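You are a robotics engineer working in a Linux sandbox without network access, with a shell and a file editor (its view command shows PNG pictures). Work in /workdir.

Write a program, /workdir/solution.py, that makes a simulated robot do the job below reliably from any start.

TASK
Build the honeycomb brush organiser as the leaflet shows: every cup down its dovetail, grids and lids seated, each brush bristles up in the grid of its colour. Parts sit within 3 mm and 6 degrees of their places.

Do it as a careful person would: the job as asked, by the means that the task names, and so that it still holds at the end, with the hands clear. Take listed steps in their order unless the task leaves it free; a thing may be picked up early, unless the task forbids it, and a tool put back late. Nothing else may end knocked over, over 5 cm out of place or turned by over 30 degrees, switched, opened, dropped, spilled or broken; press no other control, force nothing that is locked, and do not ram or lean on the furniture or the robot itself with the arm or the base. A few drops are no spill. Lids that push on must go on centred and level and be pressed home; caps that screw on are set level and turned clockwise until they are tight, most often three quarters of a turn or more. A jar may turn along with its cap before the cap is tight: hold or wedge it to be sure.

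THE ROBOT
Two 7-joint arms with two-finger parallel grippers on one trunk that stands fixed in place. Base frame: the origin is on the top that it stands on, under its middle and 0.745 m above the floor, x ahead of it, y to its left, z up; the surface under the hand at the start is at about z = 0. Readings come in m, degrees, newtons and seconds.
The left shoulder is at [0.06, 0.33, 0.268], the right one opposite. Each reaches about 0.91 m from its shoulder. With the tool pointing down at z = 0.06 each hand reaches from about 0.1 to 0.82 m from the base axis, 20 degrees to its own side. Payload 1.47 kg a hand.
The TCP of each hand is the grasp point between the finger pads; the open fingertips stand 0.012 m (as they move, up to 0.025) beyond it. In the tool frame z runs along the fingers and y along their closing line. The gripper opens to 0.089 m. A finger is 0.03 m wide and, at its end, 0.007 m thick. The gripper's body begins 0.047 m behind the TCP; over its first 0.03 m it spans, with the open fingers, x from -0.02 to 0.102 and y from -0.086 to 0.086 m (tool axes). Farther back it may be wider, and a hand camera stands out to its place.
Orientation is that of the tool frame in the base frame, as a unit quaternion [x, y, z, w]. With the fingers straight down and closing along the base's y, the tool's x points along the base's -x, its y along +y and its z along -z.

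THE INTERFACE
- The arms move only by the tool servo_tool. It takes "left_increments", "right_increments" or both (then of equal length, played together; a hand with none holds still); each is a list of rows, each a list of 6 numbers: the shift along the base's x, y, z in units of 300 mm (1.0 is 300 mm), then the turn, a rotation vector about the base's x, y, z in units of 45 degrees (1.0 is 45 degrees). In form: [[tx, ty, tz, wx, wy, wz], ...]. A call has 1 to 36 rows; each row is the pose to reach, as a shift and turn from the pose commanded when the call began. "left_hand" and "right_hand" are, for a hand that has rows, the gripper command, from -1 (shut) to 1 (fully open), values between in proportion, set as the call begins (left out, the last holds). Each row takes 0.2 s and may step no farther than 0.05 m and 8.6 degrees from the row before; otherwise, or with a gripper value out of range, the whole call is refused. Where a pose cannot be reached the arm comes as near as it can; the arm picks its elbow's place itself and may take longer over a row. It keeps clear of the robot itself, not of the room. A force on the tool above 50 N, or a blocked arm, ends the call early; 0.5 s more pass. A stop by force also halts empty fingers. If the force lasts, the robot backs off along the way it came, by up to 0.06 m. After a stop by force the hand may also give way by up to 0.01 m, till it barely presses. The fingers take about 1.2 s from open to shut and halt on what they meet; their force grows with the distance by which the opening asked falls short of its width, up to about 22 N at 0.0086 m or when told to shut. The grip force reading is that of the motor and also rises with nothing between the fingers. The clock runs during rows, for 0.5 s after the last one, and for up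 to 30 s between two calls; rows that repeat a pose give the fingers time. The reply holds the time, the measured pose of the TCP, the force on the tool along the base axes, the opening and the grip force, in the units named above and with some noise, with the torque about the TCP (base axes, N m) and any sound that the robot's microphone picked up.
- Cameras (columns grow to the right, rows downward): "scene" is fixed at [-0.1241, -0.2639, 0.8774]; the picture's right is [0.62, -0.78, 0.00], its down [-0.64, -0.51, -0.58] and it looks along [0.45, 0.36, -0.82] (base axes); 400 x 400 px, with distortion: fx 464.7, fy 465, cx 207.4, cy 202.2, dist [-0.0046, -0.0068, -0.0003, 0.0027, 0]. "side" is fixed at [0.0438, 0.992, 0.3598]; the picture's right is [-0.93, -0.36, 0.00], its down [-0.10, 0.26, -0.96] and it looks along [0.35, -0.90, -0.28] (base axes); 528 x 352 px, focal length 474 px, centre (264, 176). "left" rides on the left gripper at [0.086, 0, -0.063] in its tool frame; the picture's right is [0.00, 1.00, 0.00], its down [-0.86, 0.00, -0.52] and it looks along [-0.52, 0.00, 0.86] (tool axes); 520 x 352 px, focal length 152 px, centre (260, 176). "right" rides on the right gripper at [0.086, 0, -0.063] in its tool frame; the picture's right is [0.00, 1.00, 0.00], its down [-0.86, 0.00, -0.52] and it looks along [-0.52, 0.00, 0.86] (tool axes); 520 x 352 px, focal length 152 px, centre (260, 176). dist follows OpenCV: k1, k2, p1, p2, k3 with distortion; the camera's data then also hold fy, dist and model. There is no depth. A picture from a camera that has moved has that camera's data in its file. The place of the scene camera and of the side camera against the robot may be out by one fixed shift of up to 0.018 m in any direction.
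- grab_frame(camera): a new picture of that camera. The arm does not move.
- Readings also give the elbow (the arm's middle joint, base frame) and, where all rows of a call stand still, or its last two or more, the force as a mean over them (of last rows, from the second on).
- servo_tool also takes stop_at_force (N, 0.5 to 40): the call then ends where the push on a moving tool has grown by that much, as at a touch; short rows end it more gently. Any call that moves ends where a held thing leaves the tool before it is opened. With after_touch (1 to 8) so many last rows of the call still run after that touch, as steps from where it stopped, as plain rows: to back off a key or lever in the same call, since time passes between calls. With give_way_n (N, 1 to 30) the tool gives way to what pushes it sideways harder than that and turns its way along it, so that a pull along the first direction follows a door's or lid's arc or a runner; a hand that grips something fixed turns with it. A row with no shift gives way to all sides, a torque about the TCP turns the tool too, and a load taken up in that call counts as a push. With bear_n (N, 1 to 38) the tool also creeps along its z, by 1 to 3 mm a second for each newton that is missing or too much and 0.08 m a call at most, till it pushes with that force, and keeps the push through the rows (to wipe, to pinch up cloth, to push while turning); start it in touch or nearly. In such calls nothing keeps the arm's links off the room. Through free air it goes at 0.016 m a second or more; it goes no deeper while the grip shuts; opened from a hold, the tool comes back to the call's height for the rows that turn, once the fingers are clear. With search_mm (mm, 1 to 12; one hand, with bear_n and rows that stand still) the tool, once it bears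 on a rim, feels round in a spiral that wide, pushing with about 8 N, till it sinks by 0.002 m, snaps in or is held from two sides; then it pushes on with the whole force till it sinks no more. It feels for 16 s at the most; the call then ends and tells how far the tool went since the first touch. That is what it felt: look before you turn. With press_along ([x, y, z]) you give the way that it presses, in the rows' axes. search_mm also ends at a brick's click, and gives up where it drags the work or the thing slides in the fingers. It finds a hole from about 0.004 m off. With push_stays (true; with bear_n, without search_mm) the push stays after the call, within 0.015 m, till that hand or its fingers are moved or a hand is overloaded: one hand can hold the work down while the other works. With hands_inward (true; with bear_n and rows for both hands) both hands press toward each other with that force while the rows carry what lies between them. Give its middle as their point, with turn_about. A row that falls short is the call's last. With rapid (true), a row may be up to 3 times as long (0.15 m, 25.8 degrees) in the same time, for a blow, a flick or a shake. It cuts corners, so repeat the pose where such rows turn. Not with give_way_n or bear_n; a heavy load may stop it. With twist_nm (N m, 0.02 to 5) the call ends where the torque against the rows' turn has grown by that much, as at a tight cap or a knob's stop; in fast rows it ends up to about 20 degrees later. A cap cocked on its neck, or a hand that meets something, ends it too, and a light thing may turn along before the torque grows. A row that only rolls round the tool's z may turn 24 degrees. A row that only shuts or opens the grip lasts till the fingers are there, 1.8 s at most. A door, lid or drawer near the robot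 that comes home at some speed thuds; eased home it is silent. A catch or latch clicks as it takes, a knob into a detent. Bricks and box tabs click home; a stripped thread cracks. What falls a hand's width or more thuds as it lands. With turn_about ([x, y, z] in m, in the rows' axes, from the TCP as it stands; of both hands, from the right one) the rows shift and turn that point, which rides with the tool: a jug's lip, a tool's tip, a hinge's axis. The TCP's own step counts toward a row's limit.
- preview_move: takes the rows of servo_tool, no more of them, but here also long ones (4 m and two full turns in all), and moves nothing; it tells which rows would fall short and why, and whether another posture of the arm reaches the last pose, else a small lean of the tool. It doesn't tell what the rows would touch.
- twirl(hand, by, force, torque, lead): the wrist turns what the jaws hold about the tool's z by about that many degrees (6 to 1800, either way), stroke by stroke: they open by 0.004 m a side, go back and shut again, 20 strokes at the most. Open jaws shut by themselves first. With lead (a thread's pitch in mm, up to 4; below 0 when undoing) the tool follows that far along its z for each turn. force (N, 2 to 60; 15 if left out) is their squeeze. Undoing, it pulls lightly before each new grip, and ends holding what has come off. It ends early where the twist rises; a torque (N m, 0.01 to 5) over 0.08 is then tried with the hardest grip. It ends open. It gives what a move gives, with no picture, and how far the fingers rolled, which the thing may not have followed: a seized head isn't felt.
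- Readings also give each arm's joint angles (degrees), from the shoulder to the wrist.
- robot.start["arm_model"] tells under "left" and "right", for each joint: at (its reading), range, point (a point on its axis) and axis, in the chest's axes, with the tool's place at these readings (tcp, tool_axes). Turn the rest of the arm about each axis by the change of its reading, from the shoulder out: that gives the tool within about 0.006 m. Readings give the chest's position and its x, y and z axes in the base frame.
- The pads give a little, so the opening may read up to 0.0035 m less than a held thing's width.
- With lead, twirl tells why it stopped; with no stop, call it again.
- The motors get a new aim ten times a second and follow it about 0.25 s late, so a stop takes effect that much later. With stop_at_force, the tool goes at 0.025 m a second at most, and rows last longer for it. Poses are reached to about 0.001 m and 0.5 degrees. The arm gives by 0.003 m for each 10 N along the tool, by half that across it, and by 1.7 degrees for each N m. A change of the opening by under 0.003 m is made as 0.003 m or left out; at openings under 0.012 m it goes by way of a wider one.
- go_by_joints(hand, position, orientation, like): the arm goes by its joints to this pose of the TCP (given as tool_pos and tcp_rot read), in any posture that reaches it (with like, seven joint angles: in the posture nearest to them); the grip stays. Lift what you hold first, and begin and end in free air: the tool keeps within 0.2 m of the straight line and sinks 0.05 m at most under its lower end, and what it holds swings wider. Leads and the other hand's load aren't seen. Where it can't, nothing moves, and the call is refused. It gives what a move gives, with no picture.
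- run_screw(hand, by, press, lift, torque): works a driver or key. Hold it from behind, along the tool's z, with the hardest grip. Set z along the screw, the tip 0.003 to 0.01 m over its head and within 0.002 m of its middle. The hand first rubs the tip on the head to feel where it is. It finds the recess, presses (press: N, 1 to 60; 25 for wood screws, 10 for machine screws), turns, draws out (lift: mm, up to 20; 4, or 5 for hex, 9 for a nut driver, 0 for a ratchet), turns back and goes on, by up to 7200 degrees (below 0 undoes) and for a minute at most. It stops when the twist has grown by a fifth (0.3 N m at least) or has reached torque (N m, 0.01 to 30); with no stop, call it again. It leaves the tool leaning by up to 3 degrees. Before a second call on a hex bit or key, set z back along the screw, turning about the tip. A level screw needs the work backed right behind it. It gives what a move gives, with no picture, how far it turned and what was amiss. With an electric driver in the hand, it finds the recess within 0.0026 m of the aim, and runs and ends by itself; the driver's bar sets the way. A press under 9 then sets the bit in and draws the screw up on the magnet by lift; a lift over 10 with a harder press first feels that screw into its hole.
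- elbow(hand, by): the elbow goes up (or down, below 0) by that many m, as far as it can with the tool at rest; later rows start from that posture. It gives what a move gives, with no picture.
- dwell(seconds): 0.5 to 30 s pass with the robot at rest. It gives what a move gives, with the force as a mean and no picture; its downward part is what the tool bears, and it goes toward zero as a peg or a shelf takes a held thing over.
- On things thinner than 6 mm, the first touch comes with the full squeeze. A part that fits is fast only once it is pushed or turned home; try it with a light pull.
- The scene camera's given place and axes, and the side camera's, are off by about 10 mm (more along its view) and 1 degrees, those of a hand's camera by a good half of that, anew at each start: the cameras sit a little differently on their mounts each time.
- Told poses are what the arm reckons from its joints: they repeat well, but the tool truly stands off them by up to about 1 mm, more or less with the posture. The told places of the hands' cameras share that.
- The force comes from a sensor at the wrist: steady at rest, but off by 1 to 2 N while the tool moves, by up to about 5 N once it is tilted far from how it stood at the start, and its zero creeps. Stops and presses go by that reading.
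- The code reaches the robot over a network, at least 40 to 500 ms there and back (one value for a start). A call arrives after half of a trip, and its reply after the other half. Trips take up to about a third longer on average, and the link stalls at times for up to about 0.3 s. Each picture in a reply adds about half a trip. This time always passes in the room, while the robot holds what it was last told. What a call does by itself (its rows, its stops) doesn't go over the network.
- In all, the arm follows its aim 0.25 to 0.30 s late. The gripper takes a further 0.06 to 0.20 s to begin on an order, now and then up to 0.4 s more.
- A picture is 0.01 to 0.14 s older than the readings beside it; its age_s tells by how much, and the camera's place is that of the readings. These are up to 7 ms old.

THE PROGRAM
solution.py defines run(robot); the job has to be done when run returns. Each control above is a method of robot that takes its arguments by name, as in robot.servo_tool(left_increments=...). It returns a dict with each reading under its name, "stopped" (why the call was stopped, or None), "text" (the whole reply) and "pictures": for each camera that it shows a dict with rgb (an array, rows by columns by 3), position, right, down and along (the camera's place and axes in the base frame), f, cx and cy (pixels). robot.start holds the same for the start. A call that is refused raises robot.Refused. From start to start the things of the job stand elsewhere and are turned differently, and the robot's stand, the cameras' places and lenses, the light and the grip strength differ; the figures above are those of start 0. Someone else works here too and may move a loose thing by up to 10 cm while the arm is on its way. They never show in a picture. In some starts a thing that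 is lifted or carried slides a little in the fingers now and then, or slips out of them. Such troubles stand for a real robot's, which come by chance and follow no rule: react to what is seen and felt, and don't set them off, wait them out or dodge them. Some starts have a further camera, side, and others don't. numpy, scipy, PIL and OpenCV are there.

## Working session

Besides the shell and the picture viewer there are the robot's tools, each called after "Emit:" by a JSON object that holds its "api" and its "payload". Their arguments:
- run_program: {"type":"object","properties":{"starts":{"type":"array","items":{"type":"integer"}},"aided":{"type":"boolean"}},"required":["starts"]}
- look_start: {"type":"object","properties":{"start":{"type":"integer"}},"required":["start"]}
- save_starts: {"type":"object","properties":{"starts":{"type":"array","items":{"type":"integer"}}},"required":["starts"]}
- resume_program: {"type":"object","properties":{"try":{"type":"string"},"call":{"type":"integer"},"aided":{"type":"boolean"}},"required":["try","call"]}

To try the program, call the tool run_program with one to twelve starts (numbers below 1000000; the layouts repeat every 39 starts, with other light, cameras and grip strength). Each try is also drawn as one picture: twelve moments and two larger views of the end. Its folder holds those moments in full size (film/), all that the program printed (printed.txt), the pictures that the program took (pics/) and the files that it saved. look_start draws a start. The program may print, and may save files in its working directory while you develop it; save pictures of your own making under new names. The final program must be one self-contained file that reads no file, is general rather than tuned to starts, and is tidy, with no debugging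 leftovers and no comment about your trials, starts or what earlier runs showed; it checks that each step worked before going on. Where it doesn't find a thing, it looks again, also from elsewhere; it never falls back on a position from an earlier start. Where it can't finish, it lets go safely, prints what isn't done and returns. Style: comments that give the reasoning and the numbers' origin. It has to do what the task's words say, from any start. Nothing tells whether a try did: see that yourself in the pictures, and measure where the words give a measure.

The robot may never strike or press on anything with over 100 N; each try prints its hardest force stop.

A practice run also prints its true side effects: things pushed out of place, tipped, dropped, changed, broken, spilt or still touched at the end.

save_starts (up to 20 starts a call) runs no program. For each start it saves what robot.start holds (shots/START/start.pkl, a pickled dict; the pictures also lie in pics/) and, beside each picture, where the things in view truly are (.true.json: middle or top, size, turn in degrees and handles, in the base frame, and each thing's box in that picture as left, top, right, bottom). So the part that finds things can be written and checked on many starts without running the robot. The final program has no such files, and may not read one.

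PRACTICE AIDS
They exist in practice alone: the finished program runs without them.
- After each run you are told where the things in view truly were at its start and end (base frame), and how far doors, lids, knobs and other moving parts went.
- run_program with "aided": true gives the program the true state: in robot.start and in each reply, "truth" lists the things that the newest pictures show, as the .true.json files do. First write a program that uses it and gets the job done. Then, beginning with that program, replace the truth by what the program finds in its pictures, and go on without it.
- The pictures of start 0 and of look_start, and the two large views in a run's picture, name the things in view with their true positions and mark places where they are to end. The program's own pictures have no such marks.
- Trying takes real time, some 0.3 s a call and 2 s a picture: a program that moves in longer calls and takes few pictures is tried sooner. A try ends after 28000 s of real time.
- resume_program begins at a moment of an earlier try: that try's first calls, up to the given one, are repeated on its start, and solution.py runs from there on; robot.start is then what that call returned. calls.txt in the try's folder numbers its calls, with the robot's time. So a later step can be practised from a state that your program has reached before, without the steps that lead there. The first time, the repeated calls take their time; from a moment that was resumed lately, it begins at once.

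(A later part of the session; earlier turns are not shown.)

```bash
cd /workdir && cat src/d_arm.py src/e_finding.py
```

```text
# ----------------------------------------------------------------------------
# The arms.
# ----------------------------------------------------------------------------
class Setback(Exception):
    """A step did not work; the job looks again and tries anew."""


class Unreachable(Setback):
    """The arm cannot get there in the posture chosen."""


def hand_pose(place, camera_side, pitch=0.0):
    """The tool pointing down, its camera toward the heading camera_side; pitch lifts the camera's side."""
    return pose(place, rotation((0, 0, camera_side)) @ rotation((180, 0, 0)) @ rotation((0, pitch, 0)))


def between(a, b, share):
    return pose(a[:3, 3] + (b[:3, 3] - a[:3, 3]) * share,
                rotation(rotvec_of(b[:3, :3] @ a[:3, :3].T) * share) @ a[:3, :3])


class Arm:
    def __init__(self, robot, name):
        self.robot, self.name = robot, name
        model = robot.start["arm_model"][name]
        chest = pose(robot.start["chest position"], np.array(robot.start["chest axes"]).T)
        self.zero, self.limits = np.array(model["at"]), np.array(model["range"])
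        self.points = apply(chest, model["point"])
        self.axes = np.array([unit(chest[:3, :3] @ axis) for axis in model["axis"]])
        self.home = chest @ pose(model["tcp"], Rotation.from_matrix(np.array(model["tool_axes"]).T).as_matrix())
        self.shoulder = self.points[0]
        self.camera_error = np.eye(4)
        self.held = self.grasp = None
        self.take(robot.start)
        self.aim = self.tool

    def take(self, reply):
        self.tool = pose(reply[self.name + "_tool_pos"], Rotation.from_quat(reply[self.name + "_tcp_rot"]).as_matrix())
        self.joints = np.array(reply[self.name + "_joint angles"], float)
        self.gap = reply[self.name + "_finger_gap"]
        self.force = np.array(reply[self.name + "_wrist_force"])
        return reply["stopped"]

    # Kinematics, used to choose postures and to foresee where the links pass.
    def forward(self, joints):
        """The tool's pose, and a point on each joint's axis with that axis."""
        turn, offset, points, axes = np.eye(3), np.zeros(3), [], []
        for point, axis, angle in zip(self.points, self.axes, joints - self.zero):
            points.append(turn @ point + offset)
            axes.append(turn @ axis)
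            turn = turn @ rotation(axis * angle)
            offset = points[-1] - turn @ point
        return pose(offset, turn) @ self.home, np.array(points), np.array(axes)

    def links(self, joints):
        """The tool's pose, and points along the middle of foot and upper arm, and of forearm and wrist."""
        tool, points, axes = self.forward(joints)
        forearm = points[4] + axes[4] * (axes[4] @ (points[3] - points[4]))
        return (tool, np.vstack([np.linspace(self.shoulder * (1, 1, 0), self.shoulder, 8), np.linspace(*points[1:3], 8)]),
                np.vstack([points[3], np.linspace(forearm, points[4], 8), tool[:3, 3] - np.outer((0.2, 0.25), tool[:3, 2])]))

    def solve(self, goal, joints):
        """Joint angles near the given ones that reach goal, with the third (the elbow's swing) kept."""
        joints, free = np.array(joints, float), [0, 1, 3, 4, 5, 6]
        for _ in range(25):
            tool, points, axes = self.forward(joints)
            turn = cv2.Rodrigues(goal[:3, :3] @ tool[:3, :3].T)[0].ravel()
            error = np.concatenate([goal[:3, 3] - tool[:3, 3], 0.2 * turn])     # a radian counts as 0.2 m
            if np.linalg.norm(error) < 3e-4:
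                return joints
            jacobian = np.vstack([np.cross(axes, tool[:3, 3] - points).T, 0.2 * axes.T])[:, free]
            step = np.degrees(jacobian.T @ np.linalg.solve(jacobian @ jacobian.T + 1e-5 * np.eye(6), error))
            joints[free] += step * min(1, 30 / np.abs(step).max())
        return None

    def allows(self, joints):
        return (joints is not None and np.all(joints > self.limits[:, 0] + 4) and np.all(joints < self.limits[:, 1] - 4)
                and joints[3] > 35)     # the elbow well short of straight

    def postures(self, goal):
        """Postures that reach goal: elbow up first, then swung aside, then with the wrist turned over,
        which reaches closest to the arm's own foot."""
        wrist = goal[:3, 3] - 0.247 * goal[:3, 2] - self.shoulder
        if np.linalg.norm(wrist) > 0.72:
            return
        sense, out = np.sign(self.axes[0, 2]), bearing(wrist)
        roll = -sense * (bearing(turn_onto(goal[:3, 2], -UP) @ goal[:3, 0]) - out)
        for swing, over in ((0, 0), (25, 0), (-25, 0), (55, 0), (-55, 0), (45, 1), (-45, 1), (20, 1), (-20, 1)):
            joints = self.solve(goal, [sense * out, -20, swing, 130, 180 * over, 70 - 140 * over, roll + 180 * over])
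            if joints is not None and self.allows(wrap(joints)):
                yield wrap(joints)

    # Motion.
    def rows(self, poses):
        return [[*((p[:3, 3] - self.aim[:3, 3]) / 0.3), *(rotvec_of(p[:3, :3] @ self.aim[:3, :3].T) / 45)]
                for p in poses]

    def servo(self, poses, **options):
        stopped = self.take(self.robot.servo_tool(**{self.name + "_increments": self.rows(poses)}, **options))
        # After a stop, or short of its aim, the robot counts the next rows from about where the tool is.
        distance, angle = gap_between(self.tool, poses[-1])
        self.aim = self.tool if stopped or distance > 0.002 or angle > 1.5 else poses[-1]
        return stopped

    def line(self, goal, speed):
        distance, angle = gap_between(self.aim, goal)
        count = int(np.clip(np.ceil(max(distance / (0.2 * speed), angle / 7)), 1, 35))
        return [between(self.aim, goal, k / count) for k in range(1, count + 1)]

    def glide(self, goal, speed=0.15):
        """Go straight through free air and come to rest."""
        for _ in range(3):
            if self.servo(self.line(goal, speed) + [goal]):
                raise Setback("the %s hand was stopped on its way" % self.name)
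            if self.aim is goal:
                return
        raise Unreachable("the %s hand falls short of its goal" % self.name)

    def settle(self, goal):
        """Go to a goal close by, and make good what the tool rests off it."""
        for _ in range(2):
            if gap_between(self.tool, goal)[0] > 0.0004:
                self.aim = self.tool
                self.glide(goal, 0.03)

    def probe(self, goal, force, **options):
        """Go straight until the push has grown by force. Gives the distance left to go."""
        start = self.aim
        if self.servo(self.line(goal, 0.025), stop_at_force=force, **options) and not options:
            # After a touch the next rows count from the line, as far along as the tool got.
            way = goal[:3, 3] - start[:3, 3]
            self.aim = between(start, goal, (self.tool[:3, 3] - start[:3, 3]) @ way / (way @ way))
        return gap_between(self.tool, goal)[0]

    def can_follow(self, poses):
        return "would fall short" not in self.robot.preview_move(**{self.name + "_increments": self.rows(poses)})["text"]

    def swing(self, goal, joints):
        """Go by the joints into a chosen posture."""
        try:
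            reply = self.robot.go_by_joints(hand=self.name, position=goal[:3, 3].tolist(), like=joints.tolist(),
                                            orientation=Rotation.from_matrix(goal[:3, :3]).as_quat().tolist())
        except self.robot.Refused as refusal:
            raise Unreachable("the %s arm cannot swing there: %s" % (self.name, refusal))
        stopped = self.take(reply)
        self.aim = self.tool if stopped or gap_between(self.tool, goal)[0] > 0.003 else goal
        if stopped:
            raise Setback("the %s arm was stopped in its swing" % self.name)

    def set_gap(self, width):
        self.servo([self.aim], **{self.name + "_hand": float(np.clip(2 * width / FULL_OPENING - 1, -1, 1))})

    def look(self):
        # The tool rests up to 1 mm off its aim. Counting the next rows from where it is cancels that.
        self.aim = self.tool
        return View(self.robot.grab_frame(camera=self.name)["pictures"][self.name], self)


# ----------------------------------------------------------------------------
# Finding the stand, and on it the true place of a hand's camera.
# ----------------------------------------------------------------------------
STAND = SHAPES["stand"]
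HUB_MARKS = STAND.marks[STAND.marks[:, 2] > HUB_TOP - 1e-4]
SIXTH_TURNS = [rotation((0, 0, yaw)) for yaw in range(0, 60, 10)]
FOUND = 0.55    # support of true fits lies above 0.65, that of false ones below 0.45


def like_turn(place, model, period=60):
    """Of a symmetric thing's equal poses, the one turned most like the model."""
    turn = bearing(place[:3, :3].T @ model[:3, 0])
    return place @ spin(z=turn - wrap(turn, period))


def find_stand(views, middle, radius, others=(), slack=(8, 8, 8, 1, 1, 8)):
    """The stand within radius of middle, or None. By default it may seem sunk or aslant, as it
    does to a camera that is not yet calibrated."""
    places = lattice((-radius, -radius, 0), (radius, radius, 0), 0.0025) + (*middle[:2], 0)
    scores, turns = search(lambda view, turn: HUB_MARKS, SIXTH_TURNS, places, views, 1.0)
    fits = [refine(STAND, pose(places[k], SIXTH_TURNS[turns[k]]), views, others, slack, WIDE + NARROW)
            for k in peaks(scores, places, 0.015, 2 + int(radius / 0.02))]
    return max((fit for fit in fits if fit.support > FOUND and fit.seen > 30), key=lambda fit: fit.support, default=None)


def find_moved(shape, place, views, others):
    """The stand with what is built on it, within 0.12 m and 60 degrees of place; or None."""
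    places = lattice((-0.12, -0.12, 0), (0.12, 0.12, 0), 0.003) + place[:3, 3]
    turns = [rotation((0, 0, yaw)) @ place[:3, :3] for yaw in range(-60, 61, 5)]
    marks = shape.edges(UP)
    marks = marks[(marks[:, 2] > 0.05) & (np.abs(marks[:, 5]) < 0.1) & ~shape.hides(UP, marks[:, :3])]     # the rims
    scores, best = search(lambda view, turn: marks[::len(marks) // 200 + 1], turns, places, views, 1.0)
    fits = [refine(shape, pose(places[k], turns[best[k]]), views, others, ON_TABLE) for k in peaks(scores, places, 0.015, 6)]
    return max((fit for fit in fits if fit.support > FOUND - 0.1), key=lambda fit: fit.support, default=None)


def calibrate(arm, sightings, stand, stand_slack):
    """Find how the camera sits on its mount from (view, the stand's pose by that view alone).

    Gives the fit of the stand, which may shift and turn on the table by about stand_slack.
    """
    slack = np.array([6, 6, 12, 0.7, 0.7, 0.7, stand_slack, stand_slack, stand_slack])   # the mounts' stated scatter
    corners = np.array([(*corner, z) for corner in hexagon(FLAT)[::2] for z in (PLATE_TOP, HUB_TOP)])
    seen = [apply(inverse(view.camera) @ like_turn(place, stand), corners) for view, place in sightings]
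    views = [view for view, _ in sightings]

    def moved(x):
        return stand @ nudge((x[6], x[7], 0, 0, 0, x[8]))

    def misfit(x):
        gaps = [apply(view.told @ nudge(x), points) - apply(moved(x), corners) for view, points in zip(views, seen)]
        return np.concatenate([np.ravel(gaps) / 0.002, x / slack])

    # First make the single sightings agree, which brings the edges within reach; then fit the edges.
    rough = optimize.least_squares(misfit, np.zeros(9), loss="soft_l1").x
    for spans in (WIDE, NARROW):
        arm.camera_error = nudge(rough)
        terms = [(view, view.visible_edges(STAND, moved(rough)),
                  lambda x, told=view.told: inverse(told @ nudge(rough + x)) @ moved(rough + x)) for view in views]
        rough = rough + adjust(terms, slack, spans)
    arm.camera_error = nudge(rough)
    return judge(STAND, moved(rough), views)


# ----------------------------------------------------------------------------
# Finding the other things.
# ----------------------------------------------------------------------------
def nearest(views, point, most, within=0.42):
    """The views that have point in the picture from close by."""
    ranked = sorted(views, key=lambda view: -view.nearness(point))
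    return [view for view in ranked if np.linalg.norm(view.camera[:3, 3] - point) < within
            and view.colour_votes(point, "white")][:most]


def find_leaflet(views):
    """The leaflet leans back by 30 degrees on an easel, somewhere along the back of the table."""
    shape, places = SHAPES["leaflet"], lattice((0.42, 0.0, 0), (0.6, 0.44, 0), 0.004)
    turns = [rotation((0, 0, yaw)) @ rotation((0, 30, 0)) for yaw in range(-14, 15, 2)]
    scores, best = search(lambda view, turn: shape.marks[::2], turns, places, views)
    k = scores.argmax()
    fit = refine(shape, pose(places[k], turns[best[k]]), views, slack=(3, 3, 1, 0.3, 0.5, 1), pivot=np.eye(4))
    return fit if fit.support > 0.35 else None      # its thin lines bear less than a body's edges


def attitudes(tilts, step, rolls):
    """Turns that tilt a thing's axis by each of tilts, toward all sides, step degrees apart."""
    return [rotation((0, 0, side)) @ rotation((0, tilt, 0)) @ rotation((0, 0, roll)) for tilt in tilts
            for side in np.linspace(0, 360, max(1, round(360 * np.sin(np.radians(tilt)) / step)), endpoint=False)
            for roll in rolls]


def ways_to_rest(kind, fallen):
    """How a cup or cover may lie: the height of a point on its axis, the heights above the table at
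    which that point may be, the part's turns, and colours that have to show near that point."""
    paint = SHAPES[kind].paint
    standing = attitudes((0, 14), 14, range(0, 60, 10))     # one foot on the board's edge tilts a part
    if kind in CUPS:
        height = CUP_HEIGHT[kind]
        if fallen:
            ball = UP * height / 2 + 0.015 * np.vstack([np.eye(3), -np.eye(3)])
            turns = attitudes((30, 45, 60, 75, 90), 10, (0, 30))
            return height / 2, np.arange(0.026, 0.058, 0.004), turns, {COLOUR[kind]: ball}
        return height, [height + 0.001, height + 0.007], standing, paint
    if fallen:
        turns = attitudes((0, 15, 30, 50, 70, 90), 16, range(0, 60, 15))
        return LID_TOP, np.arange(0.012, 0.125, 0.004), turns, {"warm": [UP * 0.019], COLOUR[kind]: 0.4 * paint[COLOUR[kind]]}
    return LID_TOP, np.arange(0.012, 0.025, 0.004), standing, paint


def colour_share(views, points, colour):
    """How much of points (places by points by 3) has the colour, over the views that show them."""
    agree, total = 0.0, 0.05
    for view in views:
        votes, near = view.colour_votes(points, colour), view.nearness(points[:, 0])
        agree, total = agree + (votes > 0).mean(axis=1) * near, total + (votes != 0).mean(axis=1) * near
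    return agree / total


def likeness(kind, place, views, others):
    """How well the worst of a part's colours shows where it should; 1 if none of it is in sight."""
    shares = []
    for colour, points in SHAPES[kind].paint.items():
        points = apply(place, points)
        votes = np.concatenate([view.colour_votes(points, colour)[view.shows(points, others)] for view in views])
        shares.append(((votes > 0).sum() + 0.5) / ((votes != 0).sum() + 0.5))
    return min(shares)


def fitting_shape(kind):
    """Loose cups are fitted without their rail, whose side is judged afterwards."""
    return PLAIN_CUPS.get(kind, SHAPES[kind])


def guesses(kind, fallen, views, low, high, is_taken, most):
    """Rough poses at which the pictures suggest a cup or cover of this kind, the likeliest first."""
    shape, (anchor, heights, turns, paint) = fitting_shape(kind), ways_to_rest(kind, fallen)
    step = 0.004 if fallen and kind in CUPS else 0.003
    cells = {}
    for height in heights:
        places = lattice((*low, height), (*high, height), step)
        for colour, points in paint.items():
            places = places[colour_share(views, places[:, None] + points - UP * anchor, colour) > 0.45]
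        for place in places[~is_taken(places)]:
            cells.setdefault(tuple(place // 0.07), []).append(place)
    found = []
    # Which edges are in sight, and where an outline runs, is worked out once for each cell of places.
    for places in map(np.array, cells.values()):
        middle = places.mean(axis=0)

        def marks_for(view, turn):
            eye = turn.T @ (view.camera[:3, 3] - middle) + UP * anchor
            marks = shape.edges(eye)
            marks = marks[np.abs(marks[:, 2] - anchor) < (0.03 if kind in CUPS and not fallen else 0.07)]
            return marks[~shape.hides(eye, marks[:, :3])] - (0, 0, anchor, 0, 0, 0, 0)

        scores, best = search(marks_for, turns, places, nearest(views, middle, 4))
        found += [(scores[k], *places[k], best[k]) for k in peaks(scores, places, 0.012, 3)]
    found = np.array(found).reshape(-1, 5)
    return [pose(found[k, 1:4], turns[int(found[k, 4])]) @ shift(z=-anchor)
            for k in peaks(found[:, 0], found[:, 1:4], 0.012, most)]


def brush_guesses(kind, fallen, views, low, high, is_taken, most):
    """The same for a brush: a straight rod of the handle's colour that runs into a ferrule."""
    anchor, colour = 0.085, COLOUR[kind]
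    axes = np.array([turn[:, 2] for turn in attitudes(range(0, 101, 5) if fallen else [0], 5, [0])])
    found = [np.zeros((0, 7))]
    for height in np.arange(0.005, 0.13, 0.003) if fallen else [anchor + BOARD_TOP]:
        places = lattice((*low, height), (*high, height), 0.003 if fallen else 0.002)
        places = places[colour_share(views, places[:, None], colour) > (0.6 if fallen else 0.4)]
        places = places[~is_taken(places)]
        above_table = axes[np.minimum(height - axes[:, 2] * anchor, height + axes[:, 2] * 0.07) > -0.002]
        for some in np.array_split(places, len(places) * len(above_table) // 30000 + 1):
            rods = np.hstack([np.repeat(some, len(above_table), axis=0), np.tile(above_table, (len(some), 1))])
            for along, shade in ((-0.02, colour), (0.018, colour), (np.mean(FERRULE) - anchor, "warm")):
                rods = rods[colour_share(views, (rods[:, :3] + along * rods[:, 3:])[:, None], shade) > 0.4]
            score, total = np.zeros(len(rods)), np.full(len(rods), 2.0)
            for view in views if len(rods) else ():
                aside = np.cross(rods[:, 3:], rods[:, :3] - view.camera[:3, 3])
                aside *= BRUSH_RADII[kind][0] / np.linalg.norm(aside, axis=1, keepdims=True)
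                marks = np.stack([np.column_stack([along * rods[:, 3:] + side * aside, rods[:, 3:], np.ones(len(rods))])
                                  for along in np.linspace(-0.03, 0.05, 8) for side in (-1, 1)], axis=1)
                agreement, weight = sweep(view, marks, rods[:, :3], 1.0)
                score, total = score + agreement * view.nearness(rods[:, :3]), total + weight * view.nearness(rods[:, :3])
            found.append(np.column_stack([score / total, rods]))
    found = np.vstack(found)
    return [pose(found[k, 1:4], turn_onto(UP, found[k, 4:])) @ shift(z=-anchor)
            for k in peaks(found[:, 0], found[:, 1:4], 0.012, most)]


def look_alikes(kind, place):
    """Poses that a rough search cannot tell from place."""
    if kind in CUPS:
        ends = (np.eye(4), shift(z=CUP_HEIGHT[kind]) @ spin(x=180))
        return [place @ end @ spin(z=roll) for end in ends for roll in range(0, 60, 15 if 40 < tilt_of(place) < 140 else 60)]
    return [place, place @ spin(z=60)] if "grid" in kind else [place]


def best_fit(kind, place, views, others):
    """The best of the look-alikes; a toppled cup more likely leans mouth up, which settles a near tie."""
    shape = fitting_shape(kind)
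    views = nearest(views, apply(place, shape.middle), 6)
    fits = [refine(shape, alike, views, others) for alike in look_alikes(kind, place)]
    fit = max(fits, key=lambda fit: fit.support + 0.02 * fit.pose[2, 2])
    fit = refine(shape, fit.pose, views, others, spans=NARROW)
    fit.likeness = likeness(kind, fit.pose, views, others) if views else 0
    return fit


def rail_votes(kind, place, view, others):
    """For each of a cup's six sides, how much the picture speaks for the rail being there.

    Edges that a rail would show count for it where they are found, and against it where not.
    """
    votes = []
    for side in range(0, 360, 60):
        trial = place @ spin(z=side)
        fit = judge(RAIL_ALONE, trial, [view], [(PLAIN_CUPS[kind], place), *others])
        votes.append((fit.support - 0.35) * fit.seen)
    return np.array(votes)
```

```bash
cd /workdir && cat src/f_world.py src/g_planner.py
```

```text
# ----------------------------------------------------------------------------
# What is where.
# ----------------------------------------------------------------------------
DEBUG = False #DEV
def log(*a): print("%.0f" % getattr(globals().get("DEV"), "t", 0), *a) #DEV
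def diff(a, b): return "d(%.1f %.1f %.1f|%.1f %.1f %.1f)" % (*((b[:3, 3] - a[:3, 3]) * 1000), *rotvec_of(b[:3, :3] @ a[:3, :3].T)) #DEV
def show(a): return "(%.3f %.3f %.3f y%.0f t%.0f)" % (*a[:3, 3], yaw_of(a), tilt_of(a)) #DEV
KIT = {"black brush": 3, "purple brush": 3, "tall": 2, "low": 2, "medium": 2, "purple grid": 1, "black grid": 1, "lid": 4}
TABLE = (0.08, -0.46), (0.6, 0.82)      # the part of the table that the hands can work on


class Thing:
    def __init__(self, kind, place, shape=None):
        self.kind, self.pose, self.shape = kind, place, shape or SHAPES[kind]
        self.rail_votes = np.zeros(6)
        self.slot = None    # once it is built in

    @property
    def middle(self):
        return apply(self.pose, self.shape.middle)

    def fills(self, points):
        """Which points lie in the room that it takes up."""
        x, y, z = apply(inverse(self.pose), points).T
        if self.kind == "leaflet":
            return (x > -0.005) & (np.abs(y) < 0.22)
        radius = 0.012 if self.kind in BRUSHES else 0.032
        return (np.hypot(x, y) < radius) & (z > -0.003) & (z < 2 * self.shape.middle[2] + 0.002)

    @property
    def skin(self):
        return apply(self.pose, self.shape.skin)

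    def weigh_rail(self, views, others):
        """Add what the views say about the rail, and turn the cup's x axis to the likeliest side."""
        self.rail_votes += sum(rail_votes(self.kind, self.pose, view, others) for view in views)
        side = self.rail_votes.argmax()
        self.pose, self.rail_votes = self.pose @ spin(z=60 * side), np.roll(self.rail_votes, -side)


class World:
    def __init__(self):
        self.things = []
        self.stand = self.rack = None
        self.bare = np.zeros((0, 3))    # points of the table that neither a board nor the cloth covers

    def add(self, kind, place, shape=None):
        self.things.append(Thing(kind, place, shape))
        return self.things[-1]

    def of_kind(self, *kinds):
        return [thing for thing in self.things if thing.kind in kinds]

    def loose(self, *kinds):
        return [thing for thing in self.of_kind(*(kinds or KIT)) if not thing.slot]

    def built(self):
        return [thing for thing in self.things if thing.slot]

    def bodies(self, *but):
        return [(thing.shape, thing.pose) for thing in self.things if thing not in but]

    def missing(self, kind):
        return KIT[kind] - len(self.of_kind(kind))

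    def is_taken(self, points):
        return np.any([thing.fills(points) for thing in self.things if thing.kind != "rack"], axis=0)

    def seek(self, views, may_lie, low=TABLE[0], high=TABLE[1]):
        """Look in the views for all parts that are missing: first standing, then, for the kinds in may_lie, fallen."""
        known, fits = list(self.things), {kind: [] for kind in KIT}
        # A weak fit is taken only once no fallen part explains the pictures better.
        for (fallen, enough), kind in itertools.product(((False, 0.55), (True, 0.42)), KIT):
            guess = brush_guesses if kind in BRUSHES else guesses
            if self.missing(kind) and (kind in may_lie or not fallen):
                fits[kind] += [best_fit(kind, place, views, self.bodies())
                               for place in guess(kind, fallen, views, low, high, self.is_taken, 3 + 2 * self.missing(kind))]
            if DEBUG: print(kind,fallen,' | '.join('%.2f %.2f %d'%(f.support,f.likeness,f.seen) for f in fits[kind])) #DEV
            for fit in sorted(fits[kind], key=lambda fit: -fit.support * np.sqrt(fit.likeness)):
                middle = apply(fit.pose, SHAPES[kind].middle)
                if (self.missing(kind) and fit.support > enough - 0.08 * (kind in BRUSHES) and fit.likeness > 0.45
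                        and fit.seen > 25 and not self.is_taken(middle[None])[0]):
                    self.add(kind, fit.pose)
            self.place_rack()
        # Now that it is known what hides what, fit them once more.
        for thing in self.of_kind(*KIT):
            if thing not in known:
                near, others = nearest(views, thing.middle, 6), self.bodies(thing)
                thing.pose = refine(fitting_shape(thing.kind), thing.pose, near, others, spans=NARROW).pose
                if thing.kind in CUPS:
                    thing.weigh_rail(near, others)

    def review(self, views):
        """Settle the loose parts that the views show, and forget those that they should show but do not."""
        for thing in self.loose():
            near = nearest(views, thing.middle, 4, 0.33)
            fit = refine(fitting_shape(thing.kind), thing.pose, near, self.bodies(thing), spans=NARROW)
            if fit.seen > 40 and fit.support < 0.35:
                self.things.remove(thing)

    def track_stand(self, views, search_round=False):
        """Follow the stand and all that is built on it. Tells whether the views bear it out."""
        built, before = self.built(), self.stand.pose
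        shape, others = Compound([(thing.shape, inverse(before) @ thing.pose) for thing in built]), self.bodies(*built)
        if search_round:
            fit = find_moved(shape, before, views, others)
        else:
            fit = refine(shape, before, views, others, (2, 2, 0.01, 0.01, 0.01, 2), WIDE)
        log("stand", fit and "%.2f %d" % (fit.support, fit.seen), fit and diff(before, fit.pose)) #DEV
        if fit and fit.seen < 40:       # too little of it shows to tell
            return True
        if not fit or fit.support < 0.35:
            return False
        place = like_turn(fit.pose, before) if len(built) == 1 else fit.pose
        for thing in built:
            thing.pose = place @ inverse(before) @ thing.pose
        return True

    def note_bare_table(self, views):
        places = lattice((*TABLE[0], 0), (*TABLE[1], 0), 0.01)
        self.bare = places[colour_share(views, places[:, None], "white") > 0.7]

    def free_spots(self, *but):
        """Spots of bare table, 40 mm all round and in easy reach, those with the most room for the hand first."""
        counts = spatial.cKDTree(self.bare).query_ball_point(self.bare, 0.04, return_length=True)
        x, y, _ = self.bare.T
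        spots = self.bare[(counts >= 0.9 * np.pi * 4 ** 2) & (np.abs(x - 0.33) < 0.15) & (np.hypot(x - 0.06, np.abs(y) - 0.33) > 0.25)]
        cloud = np.vstack([thing.skin for thing in self.things if thing not in but])
        room = spatial.cKDTree(cloud[:, :2]).query(spots[:, :2])[0]
        scores = (room > 0.055) * (np.minimum(room, 0.09) + 0.15 - 0.15 * np.linalg.norm(spots - self.stand.pose[:3, 3], axis=1))
        return spots[peaks(scores, spots, 0.06, 6)]

    def place_rack(self):
        """The rack is a block that stands 20 mm out round the brushes' feet."""
        feet = [thing.pose[:2, 3] for thing in self.of_kind(*BRUSHES) if thing.slot is None and tilt_of(thing.pose) < 10]
        if len(feet) >= 5:
            middle, size, yaw = cv2.minAreaRect(np.float32(feet))
            x, y = np.array(size) / 2 + 0.021
            self.rack = self.rack or self.add("rack", None, SHAPES["lid"])
            self.rack.pose = upright((*middle, 0), yaw)
            self.rack.shape = prism_shape(rectangle(-x, x, -y, y), 0, RACK_TOP, 0.005)


# ----------------------------------------------------------------------------
# Ways to hold a part.
# ----------------------------------------------------------------------------
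RELEASE = 0.006     # the jaws open by this much to let go


class Grasp:
    """The tool's pose in a part's frame, and the width that the jaws hold.

    spare is the room on each side as they come down, stand_off the way back along the fingers
    until they are clear of the part, and cost how much less the grasp is liked than the best.
    """

    def __init__(self, tool, width, spare, stand_off, cost):
        self.tool, self.width, self.stand_off, self.cost = tool, width, stand_off, cost
        self.opening = width + 2 * spare


def fingertips_at(place, side, pitch, width, across=0.0, beyond=0.0):
    """The tool with the middle of its fingertips at place, then shifted along its own x and z."""
    return hand_pose(place, side, pitch) @ shift(across, 0, beyond - fingertip(width))


def cup_grasps(kind):
    """From outside at the rim. The slanting ones, and those across corners, are for a cup that has fallen."""
    pitches = (0, 15, -15, 30, -30, 45, -45, 60, -60, 120, -120, 135, -135)
    for side, pitch, depth in itertools.product(range(0, 360, 30), pitches, (0.022, 0.011)):
        corners = side % 60 == 0
        if abs(pitch) < 30 and corners or abs(pitch) > 30 and depth < 0.02:
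            continue
        width = 2 * FLAT / (np.cos(np.pi / 6) if corners else 1)
        height = CUP_HEIGHT[kind] - depth if abs(pitch) < 90 else depth
        tool = fingertips_at(UP * height, side, pitch, width, beyond=0.012 * abs(heading(pitch)[1]))
        # With the camera on the rail's side, one picture shows both the rail and its slot.
        cost = abs(pitch) / 90 + corners + 0.3 * (depth < 0.02) + 0.3 * (heading(side)[0] < 0.5)
        yield Grasp(tool, width, 0.007, depth + 0.014 + 0.03 * abs(heading(pitch)[1]), cost)


def cover_grasps(kind):
    """By the knob, the pads 2 mm above the plate; one that lies on its back, by the plate's edges."""
    for side in range(0, 360, 30):
        width = 2 * KNOB_RADIUS[kind]
        for pitch in (0, 15, -15):
            height = LID_TOP + 0.002 + 0.015 * abs(heading(pitch)[1])
            yield Grasp(fingertips_at(UP * height, side, pitch, width), width, 0.008, 0.03, abs(pitch) / 30)
        width = 2 * FLAT / (np.cos(np.pi / 6) if side % 60 == 0 else 1)
        for pitch in (75, -75, 90, -90, 105, -105, 120, -120):
            yield Grasp(fingertips_at(UP * 0.008, side, pitch, width, beyond=0.006), width, 0.008, 0.045, 2)


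def brush_grasps(kind):
    """By the ferrule, with a corner of the slanting pads: they pass under the bristles, and
    the camera, level with the grip, sees the whole handle and the hole that it is to enter."""
    width = 2 * BRUSH_RADII[kind][0]
    # Pitch, the corner's height, how far it reaches past the axis (less for a brush that lies), and cost.
    ways = (-35, 0.118, 0.008, 0), (-45, 0.122, 0.008, 0.3), (-60, 0.125, 0.004, 1.5)
    for side, (pitch, height, past, cost) in itertools.product(range(0, 360, 15), ways):
        yield Grasp(fingertips_at(UP * height - heading(side) * past, side, pitch, width, across=0.015), width, 0.007, 0.04, cost)


def box_distance(points, boxes):
    outside = np.maximum(np.maximum(boxes[:, 0] - points[:, None], points[:, None] - boxes[:, 1]), 0)
    return np.sqrt((outside * outside).sum(axis=2).min(initial=1))


def clears_part(grasp, kind):
    """Whether the hand, opened a little, is clear of the very part that it is to hold."""
    return box_distance(apply(inverse(grasp.tool), SHAPES[kind].skin), hand_boxes(grasp.width + RELEASE)) > 0.0005


GRASPS = {kind: [grasp for grasp in make(kind) if clears_part(grasp, kind)]
          for kinds, make in ((CUPS, cup_grasps), (COVERS, cover_grasps), (BRUSHES, brush_grasps)) for kind in kinds}


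# ----------------------------------------------------------------------------
# Planning: which arm, which grasp, which posture and which way.
# ----------------------------------------------------------------------------
LINK_RADIUS = 0.055
MAST = np.linspace((0, 0, 0), (0, 0, 0.6), 16)      # the scene camera's, between the shoulders
MAST_BRACKET = prism_shape(rectangle(-0.1, 0.105, -0.045, 0.045), 0, 0.125)


def lowest(tool, gap, load=()):
    """The height of the lowest point of the hand and of its load (points in the tool frame)."""
    boxes = hand_boxes(gap)
    own = (boxes.mean(axis=1) @ tool[2, :3] - (boxes[:, 1] - boxes[:, 0]) / 2 @ np.abs(tool[2, :3])).min()
    return tool[2, 3] + (np.reshape(load, (-1, 3)) @ tool[2, :3]).min(initial=own)


def load_of(thing, grasp):
    return apply(inverse(grasp.tool), thing.shape.skin[::3]) if thing else np.zeros((0, 3))


def lean_of(tool):
    return 180 - tilt_of(tool)


def detours(arm, goal, joints):
    """Postures that may serve as stops between the arm's present one and joints."""
    for (tool, near), rise in itertools.product(((arm.tool, arm.joints), (goal, joints)), (0.05, 0.11)):
        yield arm.solve(lifted(tool, rise), near)
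    for share in (0, 0.25, 0.5, 0.75, 1):
        posture = arm.joints + (joints - arm.joints) * share
        for lean, turn in itertools.product((0, -12, -30), (0, 25, -25, 50, -50)):
            yield posture + (turn, lean, 0, 0, 0, 0, 0)
        for lean, bend in ((-10, 115), (-25, 135), (-35, 120)):     # drawn in, the tool pointing down
            yield np.array([posture[0], lean, 0, bend, 0, 180 - lean - bend, posture[6]])


class Space:
    """The room that some things leave free."""

    def __init__(self, things):
        clouds = [apply(thing.pose, thing.shape.skin) for thing in things]
        self.cloud = np.vstack([MAST_BRACKET.skin, *clouds]).astype(np.float32)
        self.parts = np.vstack([np.zeros((1, 3)), *(c for c, thing in zip(clouds, things) if thing.kind != "leaflet")])
        self.tree = spatial.cKDTree(self.cloud, balanced_tree=False)

    def round_hand(self, tool, gap, most):
        boxes, points = np.float32(hand_boxes(gap)), apply(np.float32(inverse(tool)), self.cloud)
        near = (points > boxes.min(axis=(0, 1)) - most) & (points < boxes.max(axis=(0, 1)) + most)
        return min(most, box_distance(points[near.all(axis=1)], boxes))

    def round_points(self, points, most):
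        return self.tree.query(points, distance_upper_bound=most)[0].min(initial=most)

    def top(self, point, radius):
        """The height of what stands within radius of a plumb line through point."""
        return self.parts[np.hypot(*(self.parts - point).T[:2]) < radius, 2].max(initial=0)


class Station:
    """An arm at a place of work: the tool's pose and the joints there."""

    def __init__(self, arm, tool, joints, cost):
        self.arm, self.tool, self.joints, self.cost = arm, tool, joints, cost


class Planner:
    def __init__(self, world, arms):
        self.world, self.arms = world, arms
        self.refused = []       # stations that the robot turned down
        self.rests = {}
        for arm in arms:
            # At rest an arm points out to its own side, so that its elbow does not lean over the work.
            outward = 72 * np.sign(arm.shoulder[1])
            tool = hand_pose(arm.shoulder * (1, 1, 0) + heading(outward) * 0.47 + UP * 0.3, outward)
            self.rests[arm] = Station(arm, tool, next(arm.postures(tool)), 0)
        self.rest_links = {arm: np.vstack(arm.links(rest.joints)[1:]) for arm, rest in self.rests.items()}

    @property
    def ceiling(self):
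        """How high a thing may stand that has not been seen."""
        return BOARD_TOP + (BRUSH_LENGTH if any(map(self.world.missing, BRUSHES)) else CUP_HEIGHT["tall"] + 0.005)

    def other(self, arm):
        return self.arms[1 - self.arms.index(arm)]

    def space(self, *but):
        return Space([thing for thing in self.world.things if thing not in but])

    def body_slack(self, arm, joints, gap, space):
        """By how much a posture is clear of the robot itself, of the room and of the things."""
        tool, upper, fore = arm.links(joints)
        back, boxes, other = inverse(tool), hand_boxes(gap), self.rest_links[self.other(arm)]
        links = np.vstack([upper[8:], fore])
        x, _, z = np.vstack([links, apply(tool, [(0, 0, -0.15), (0, 0, -0.03), (0.06, 0, -0.07)])]).T + LINK_RADIUS
        return min(box_distance(apply(back, upper), boxes) - 0.068,     # what the robot allows to its own links
                   box_distance(apply(back, other), boxes) - 0.15,      # and to the other arm's
                   box_distance(apply(back, MAST), boxes) - 0.06,
                   spatial.distance.cdist(links, other).min() - 0.19,
                   spatial.distance.cdist(links, MAST).min() - 0.06 - LINK_RADIUS,
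                   space.round_points(links, 0.1) - 0.02 - LINK_RADIUS,
                   links[:, 2].min() - 0.03 - LINK_RADIUS,
                   # The wall behind the table is at x = 0.73; from z = 0.5 up, a lamp stands out to x = 0.575.
                   (0.7 - x).min(), np.maximum(0.56 - x, 0.485 - z).min())

    def above(self, tool, gap, space, load=()):
        """The tool raised until hand and load are 25 mm above all that stands near."""
        top = max(self.ceiling, space.top(tool[:3, 3], 0.16))
        return lifted(tool, max(0, top + 0.025 - lowest(tool, gap, load)))

    def reach(self, arm, poses, gap, space):
        """A station at the first of the poses, from which the arm reaches the others too."""
        for joints in arm.postures(poses[0]):
            if any(bad.arm is arm and np.abs(bad.joints - joints).max() < 8 for bad in self.refused):
                continue
            chain = (arm.solve(goal, joints) for goal in poses)
            if all(arm.allows(link) and link[3] > 42 and self.body_slack(arm, link, gap, space) > 0 for link in chain):
                awkward = abs(joints[2]) / 80 + 1.2 * (abs(joints[4]) > 100) + max(0, joints[3] - 165) / 15
                return Station(arm, poses[0], joints, awkward)
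        return None

    def station(self, arm, thing, place, grasp, gap, space):
        """How an arm can take a thing at place, or let go of it there, with its jaws at gap; or None."""
        tool = place @ grasp.tool
        backed = tool @ shift(z=-grasp.stand_off)
        if lowest(tool, grasp.width) < np.clip(apply(place, thing.shape.skin)[:, 2].min(), 0, BOARD_TOP):
            return None
        room = 0.007
        for step in [tool, between(tool, backed, 0.5), backed, lifted(tool, 0.02), lifted(tool, 0.05), lifted(backed, 0.04)]:
            room = space.round_hand(step, gap, room)
            if room < (0.0004 if arm.held else 0.0012):     # the grip, once measured, is the surer
                return None
        highest = self.above(tool, gap, space, load_of(thing, grasp))
        found = self.reach(arm, [tool, backed, highest, self.above(lifted(backed, 0.04), gap, space)], gap, space)
        if found:
            found.cost += (0.007 - room) / 0.006
        return found

    def transfer(self, things, targets, busy):
        """The best way to bring one of the things to one of the targets, as (thing, grasp, station to take
        it, target's index, station to leave it); or None. busy is the arm that is not at rest.

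        targets are (pose, cost). If the arm holds the thing already, only the second half is planned.
        """
        options = []
        for thing in things:
            held = busy.held is thing
            for grasp, arm in itertools.product([busy.grasp] if held else GRASPS[thing.kind], [busy] if held else self.arms):
                start = thing.pose @ grasp.tool
                for k, (target, cost) in enumerate(targets if lean_of(start) < 66 or held else ()):
                    end = target @ grasp.tool
                    if lean_of(end) < 66:
                        # The wrist's roll and the distance stand in for the time that the way takes.
                        rolls = [wrap(bearing(tool[:3, 0]) - bearing(tool[:3, 3] - arm.shoulder)) for tool in (start, end)]
                        cost += (grasp.cost + (lean_of(start) + lean_of(end)) / 120 + 0.7 * (arm is not busy)
                                 + abs(rolls[0] - rolls[1]) / 600 + max(np.abs(rolls)) / 900
                                 + max(0.5, np.linalg.norm(start[:2, 3] - arm.shoulder[:2])))
                        options.append((cost, arm, thing, grasp, k))
        spaces, stations, found = {}, {}, []

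        def station(arm, thing, place, grasp, gap):
            key = arm, round(gap, 4), np.round((place @ grasp.tool) + 0.0, 4).tobytes()
            if key not in stations:
                space = spaces[thing] = spaces.get(thing) or self.space(thing)
                stations[key] = self.station(arm, thing, place, grasp, gap, space)
            return stations[key]

        for cost, arm, thing, grasp, k in sorted(options, key=lambda option: option[0]):
            # Stations only add to the cost, so those that come later can gain little.
            if found and cost > min(found, key=lambda way: way[0])[0] - 0.15 - 0.02 * len(found):
                break
            end = station(arm, thing, targets[k][0], grasp, grasp.width + RELEASE)
            start = end and (end if busy.held is thing else station(arm, thing, thing.pose, grasp, grasp.opening))
            if start:
                found.append((cost + start.cost + end.cost, thing, grasp, start, k, end))
        return min(found, key=lambda way: way[0])[1:] if found else None

    def viewpoint(self, arm, point, height, back, sides, pitch):
        """The quickest station with the camera at height, and back from point toward one of the sides."""
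        space, found = self.space(arm.held), []
        for side in sides:
            tool = hand_pose((0, 0, 0), side, pitch)
            tool[:3, 3] = point * np.array([1, 1, 0]) + heading(side) * back + UP * height - tool[:3, :3] @ MOUNT[:3, 3]
            found.append(self.reach(arm, [self.above(tool, arm.gap, space, load_of(arm.held, arm.grasp))], arm.gap, space))
        return min(filter(None, found), key=lambda at: 3 * at.cost + np.abs(at.joints - arm.joints).max() / 90, default=None)

    def route(self, arm, goal, joints):
        """Postures on the way to goal, such that even swings from one to the next keep clear; or None."""
        space, load = self.space(arm.held), load_of(arm.held, arm.grasp)

        def slack(posture):
            tool = arm.forward(posture)[0]
            return min(self.body_slack(arm, posture, arm.gap, space), lowest(tool, arm.gap, load) - self.ceiling - 0.01,
                       min(space.round_hand(tool, arm.gap, 0.02), space.round_points(apply(tool, load), 0.02)) - 0.02)

        def is_clear(a, b):
            count = int(np.abs((b - a) * (1, 1, 1, 1, 0.6, 0.6, 0.3)).max() / 3) + 2    # steps of about 25 mm
            return all(slack(a + (b - a) * ((k * 0.618) % 1)) > needed for k in range(1, count + 1))

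        def legs(a, b):
            """The robot makes a swing as asked only if the tool neither strays far nor sinks on it, nor
            tips a load. It does not find a posture again in which the wrist is straight."""
            tools = np.array([arm.forward(posture)[0] for posture in np.linspace(a, b, 9)])
            places, leans = tools[:, :3, 3], [lean_of(tool) for tool in tools]
            strays = np.linalg.norm(places - np.linspace(places[0], places[-1], 9), axis=1).max()
            tips = arm.held and max(leans) > max(leans[0], leans[-1]) + 5
            if strays < 0.15 and places[:, 2].min() > places[[0, -1], 2].min() - 0.035 and not tips:
                return [b]
            middle = max((a + (b - a) * share for share in (0.5, 0.4, 0.6, 0.3, 0.7)), key=lambda stop: min(abs(stop[5]), 9))
            return legs(a, middle) + legs(middle, b)

        needed = min(0, slack(arm.joints), slack(joints)) - 0.004
        if is_clear(arm.joints, joints):
            return legs(arm.joints, joints)
        stops = [stop for stop in detours(arm, goal, joints) if arm.allows(stop) and abs(stop[5]) > 9 and slack(stop) > needed]
        stops = np.array([arm.joints, joints, *stops])
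        # Take the shortest chain of stops, and strike out its first swing that is not clear, until all are.
        lengths = spatial.distance.cdist(stops, stops, "chebyshev") + spatial.distance.cdist(stops, stops) / 2 + 30
        cleared = {}
        while len(cleared) < 600:
            toward = csgraph.dijkstra(lengths, indices=1, return_predecessors=True)[1]
            if toward[0] < 0:
                break
            way, here = [], 0
            while here != 1:
                swing = here, toward[here]
                if swing not in cleared:
                    cleared[swing] = is_clear(*stops[list(swing)])
                if not cleared[swing]:
                    lengths[swing] = lengths[swing[::-1]] = 0
                    break
                way, here = way + legs(*stops[list(swing)]), swing[1]
            else:
                return way
        return None

    def order(self, slots):
        """Put in order slots that may be filled in any: last the easiest to reach with all others filled."""
        filled, order = {slot: Thing(slot.kind, slot.pose) for slot in slots}, []

        def effort(slot):
            thing, best = filled[slot], np.inf
            space = Space(self.world.built() + self.world.of_kind("leaflet") + [t for t in filled.values() if t is not thing])
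            for (place, cost), arm, grasp in itertools.product(slot.targets()[:1 + (slot.kind in CUPS)], self.arms, GRASPS[slot.kind]):
                cost += grasp.cost + 0.7 * (arm.name == "right")
                if cost < best - 0.3 and lean_of(place @ grasp.tool) < 50:
                    station = self.station(arm, thing, place, grasp, grasp.width + RELEASE, space)
                    best = min(best, cost + station.cost if station else np.inf)
            return best

        while len(filled) > 1:
            order.insert(0, min(filled, key=effort))
            del filled[order[0]]
        return [*filled, *order]
```

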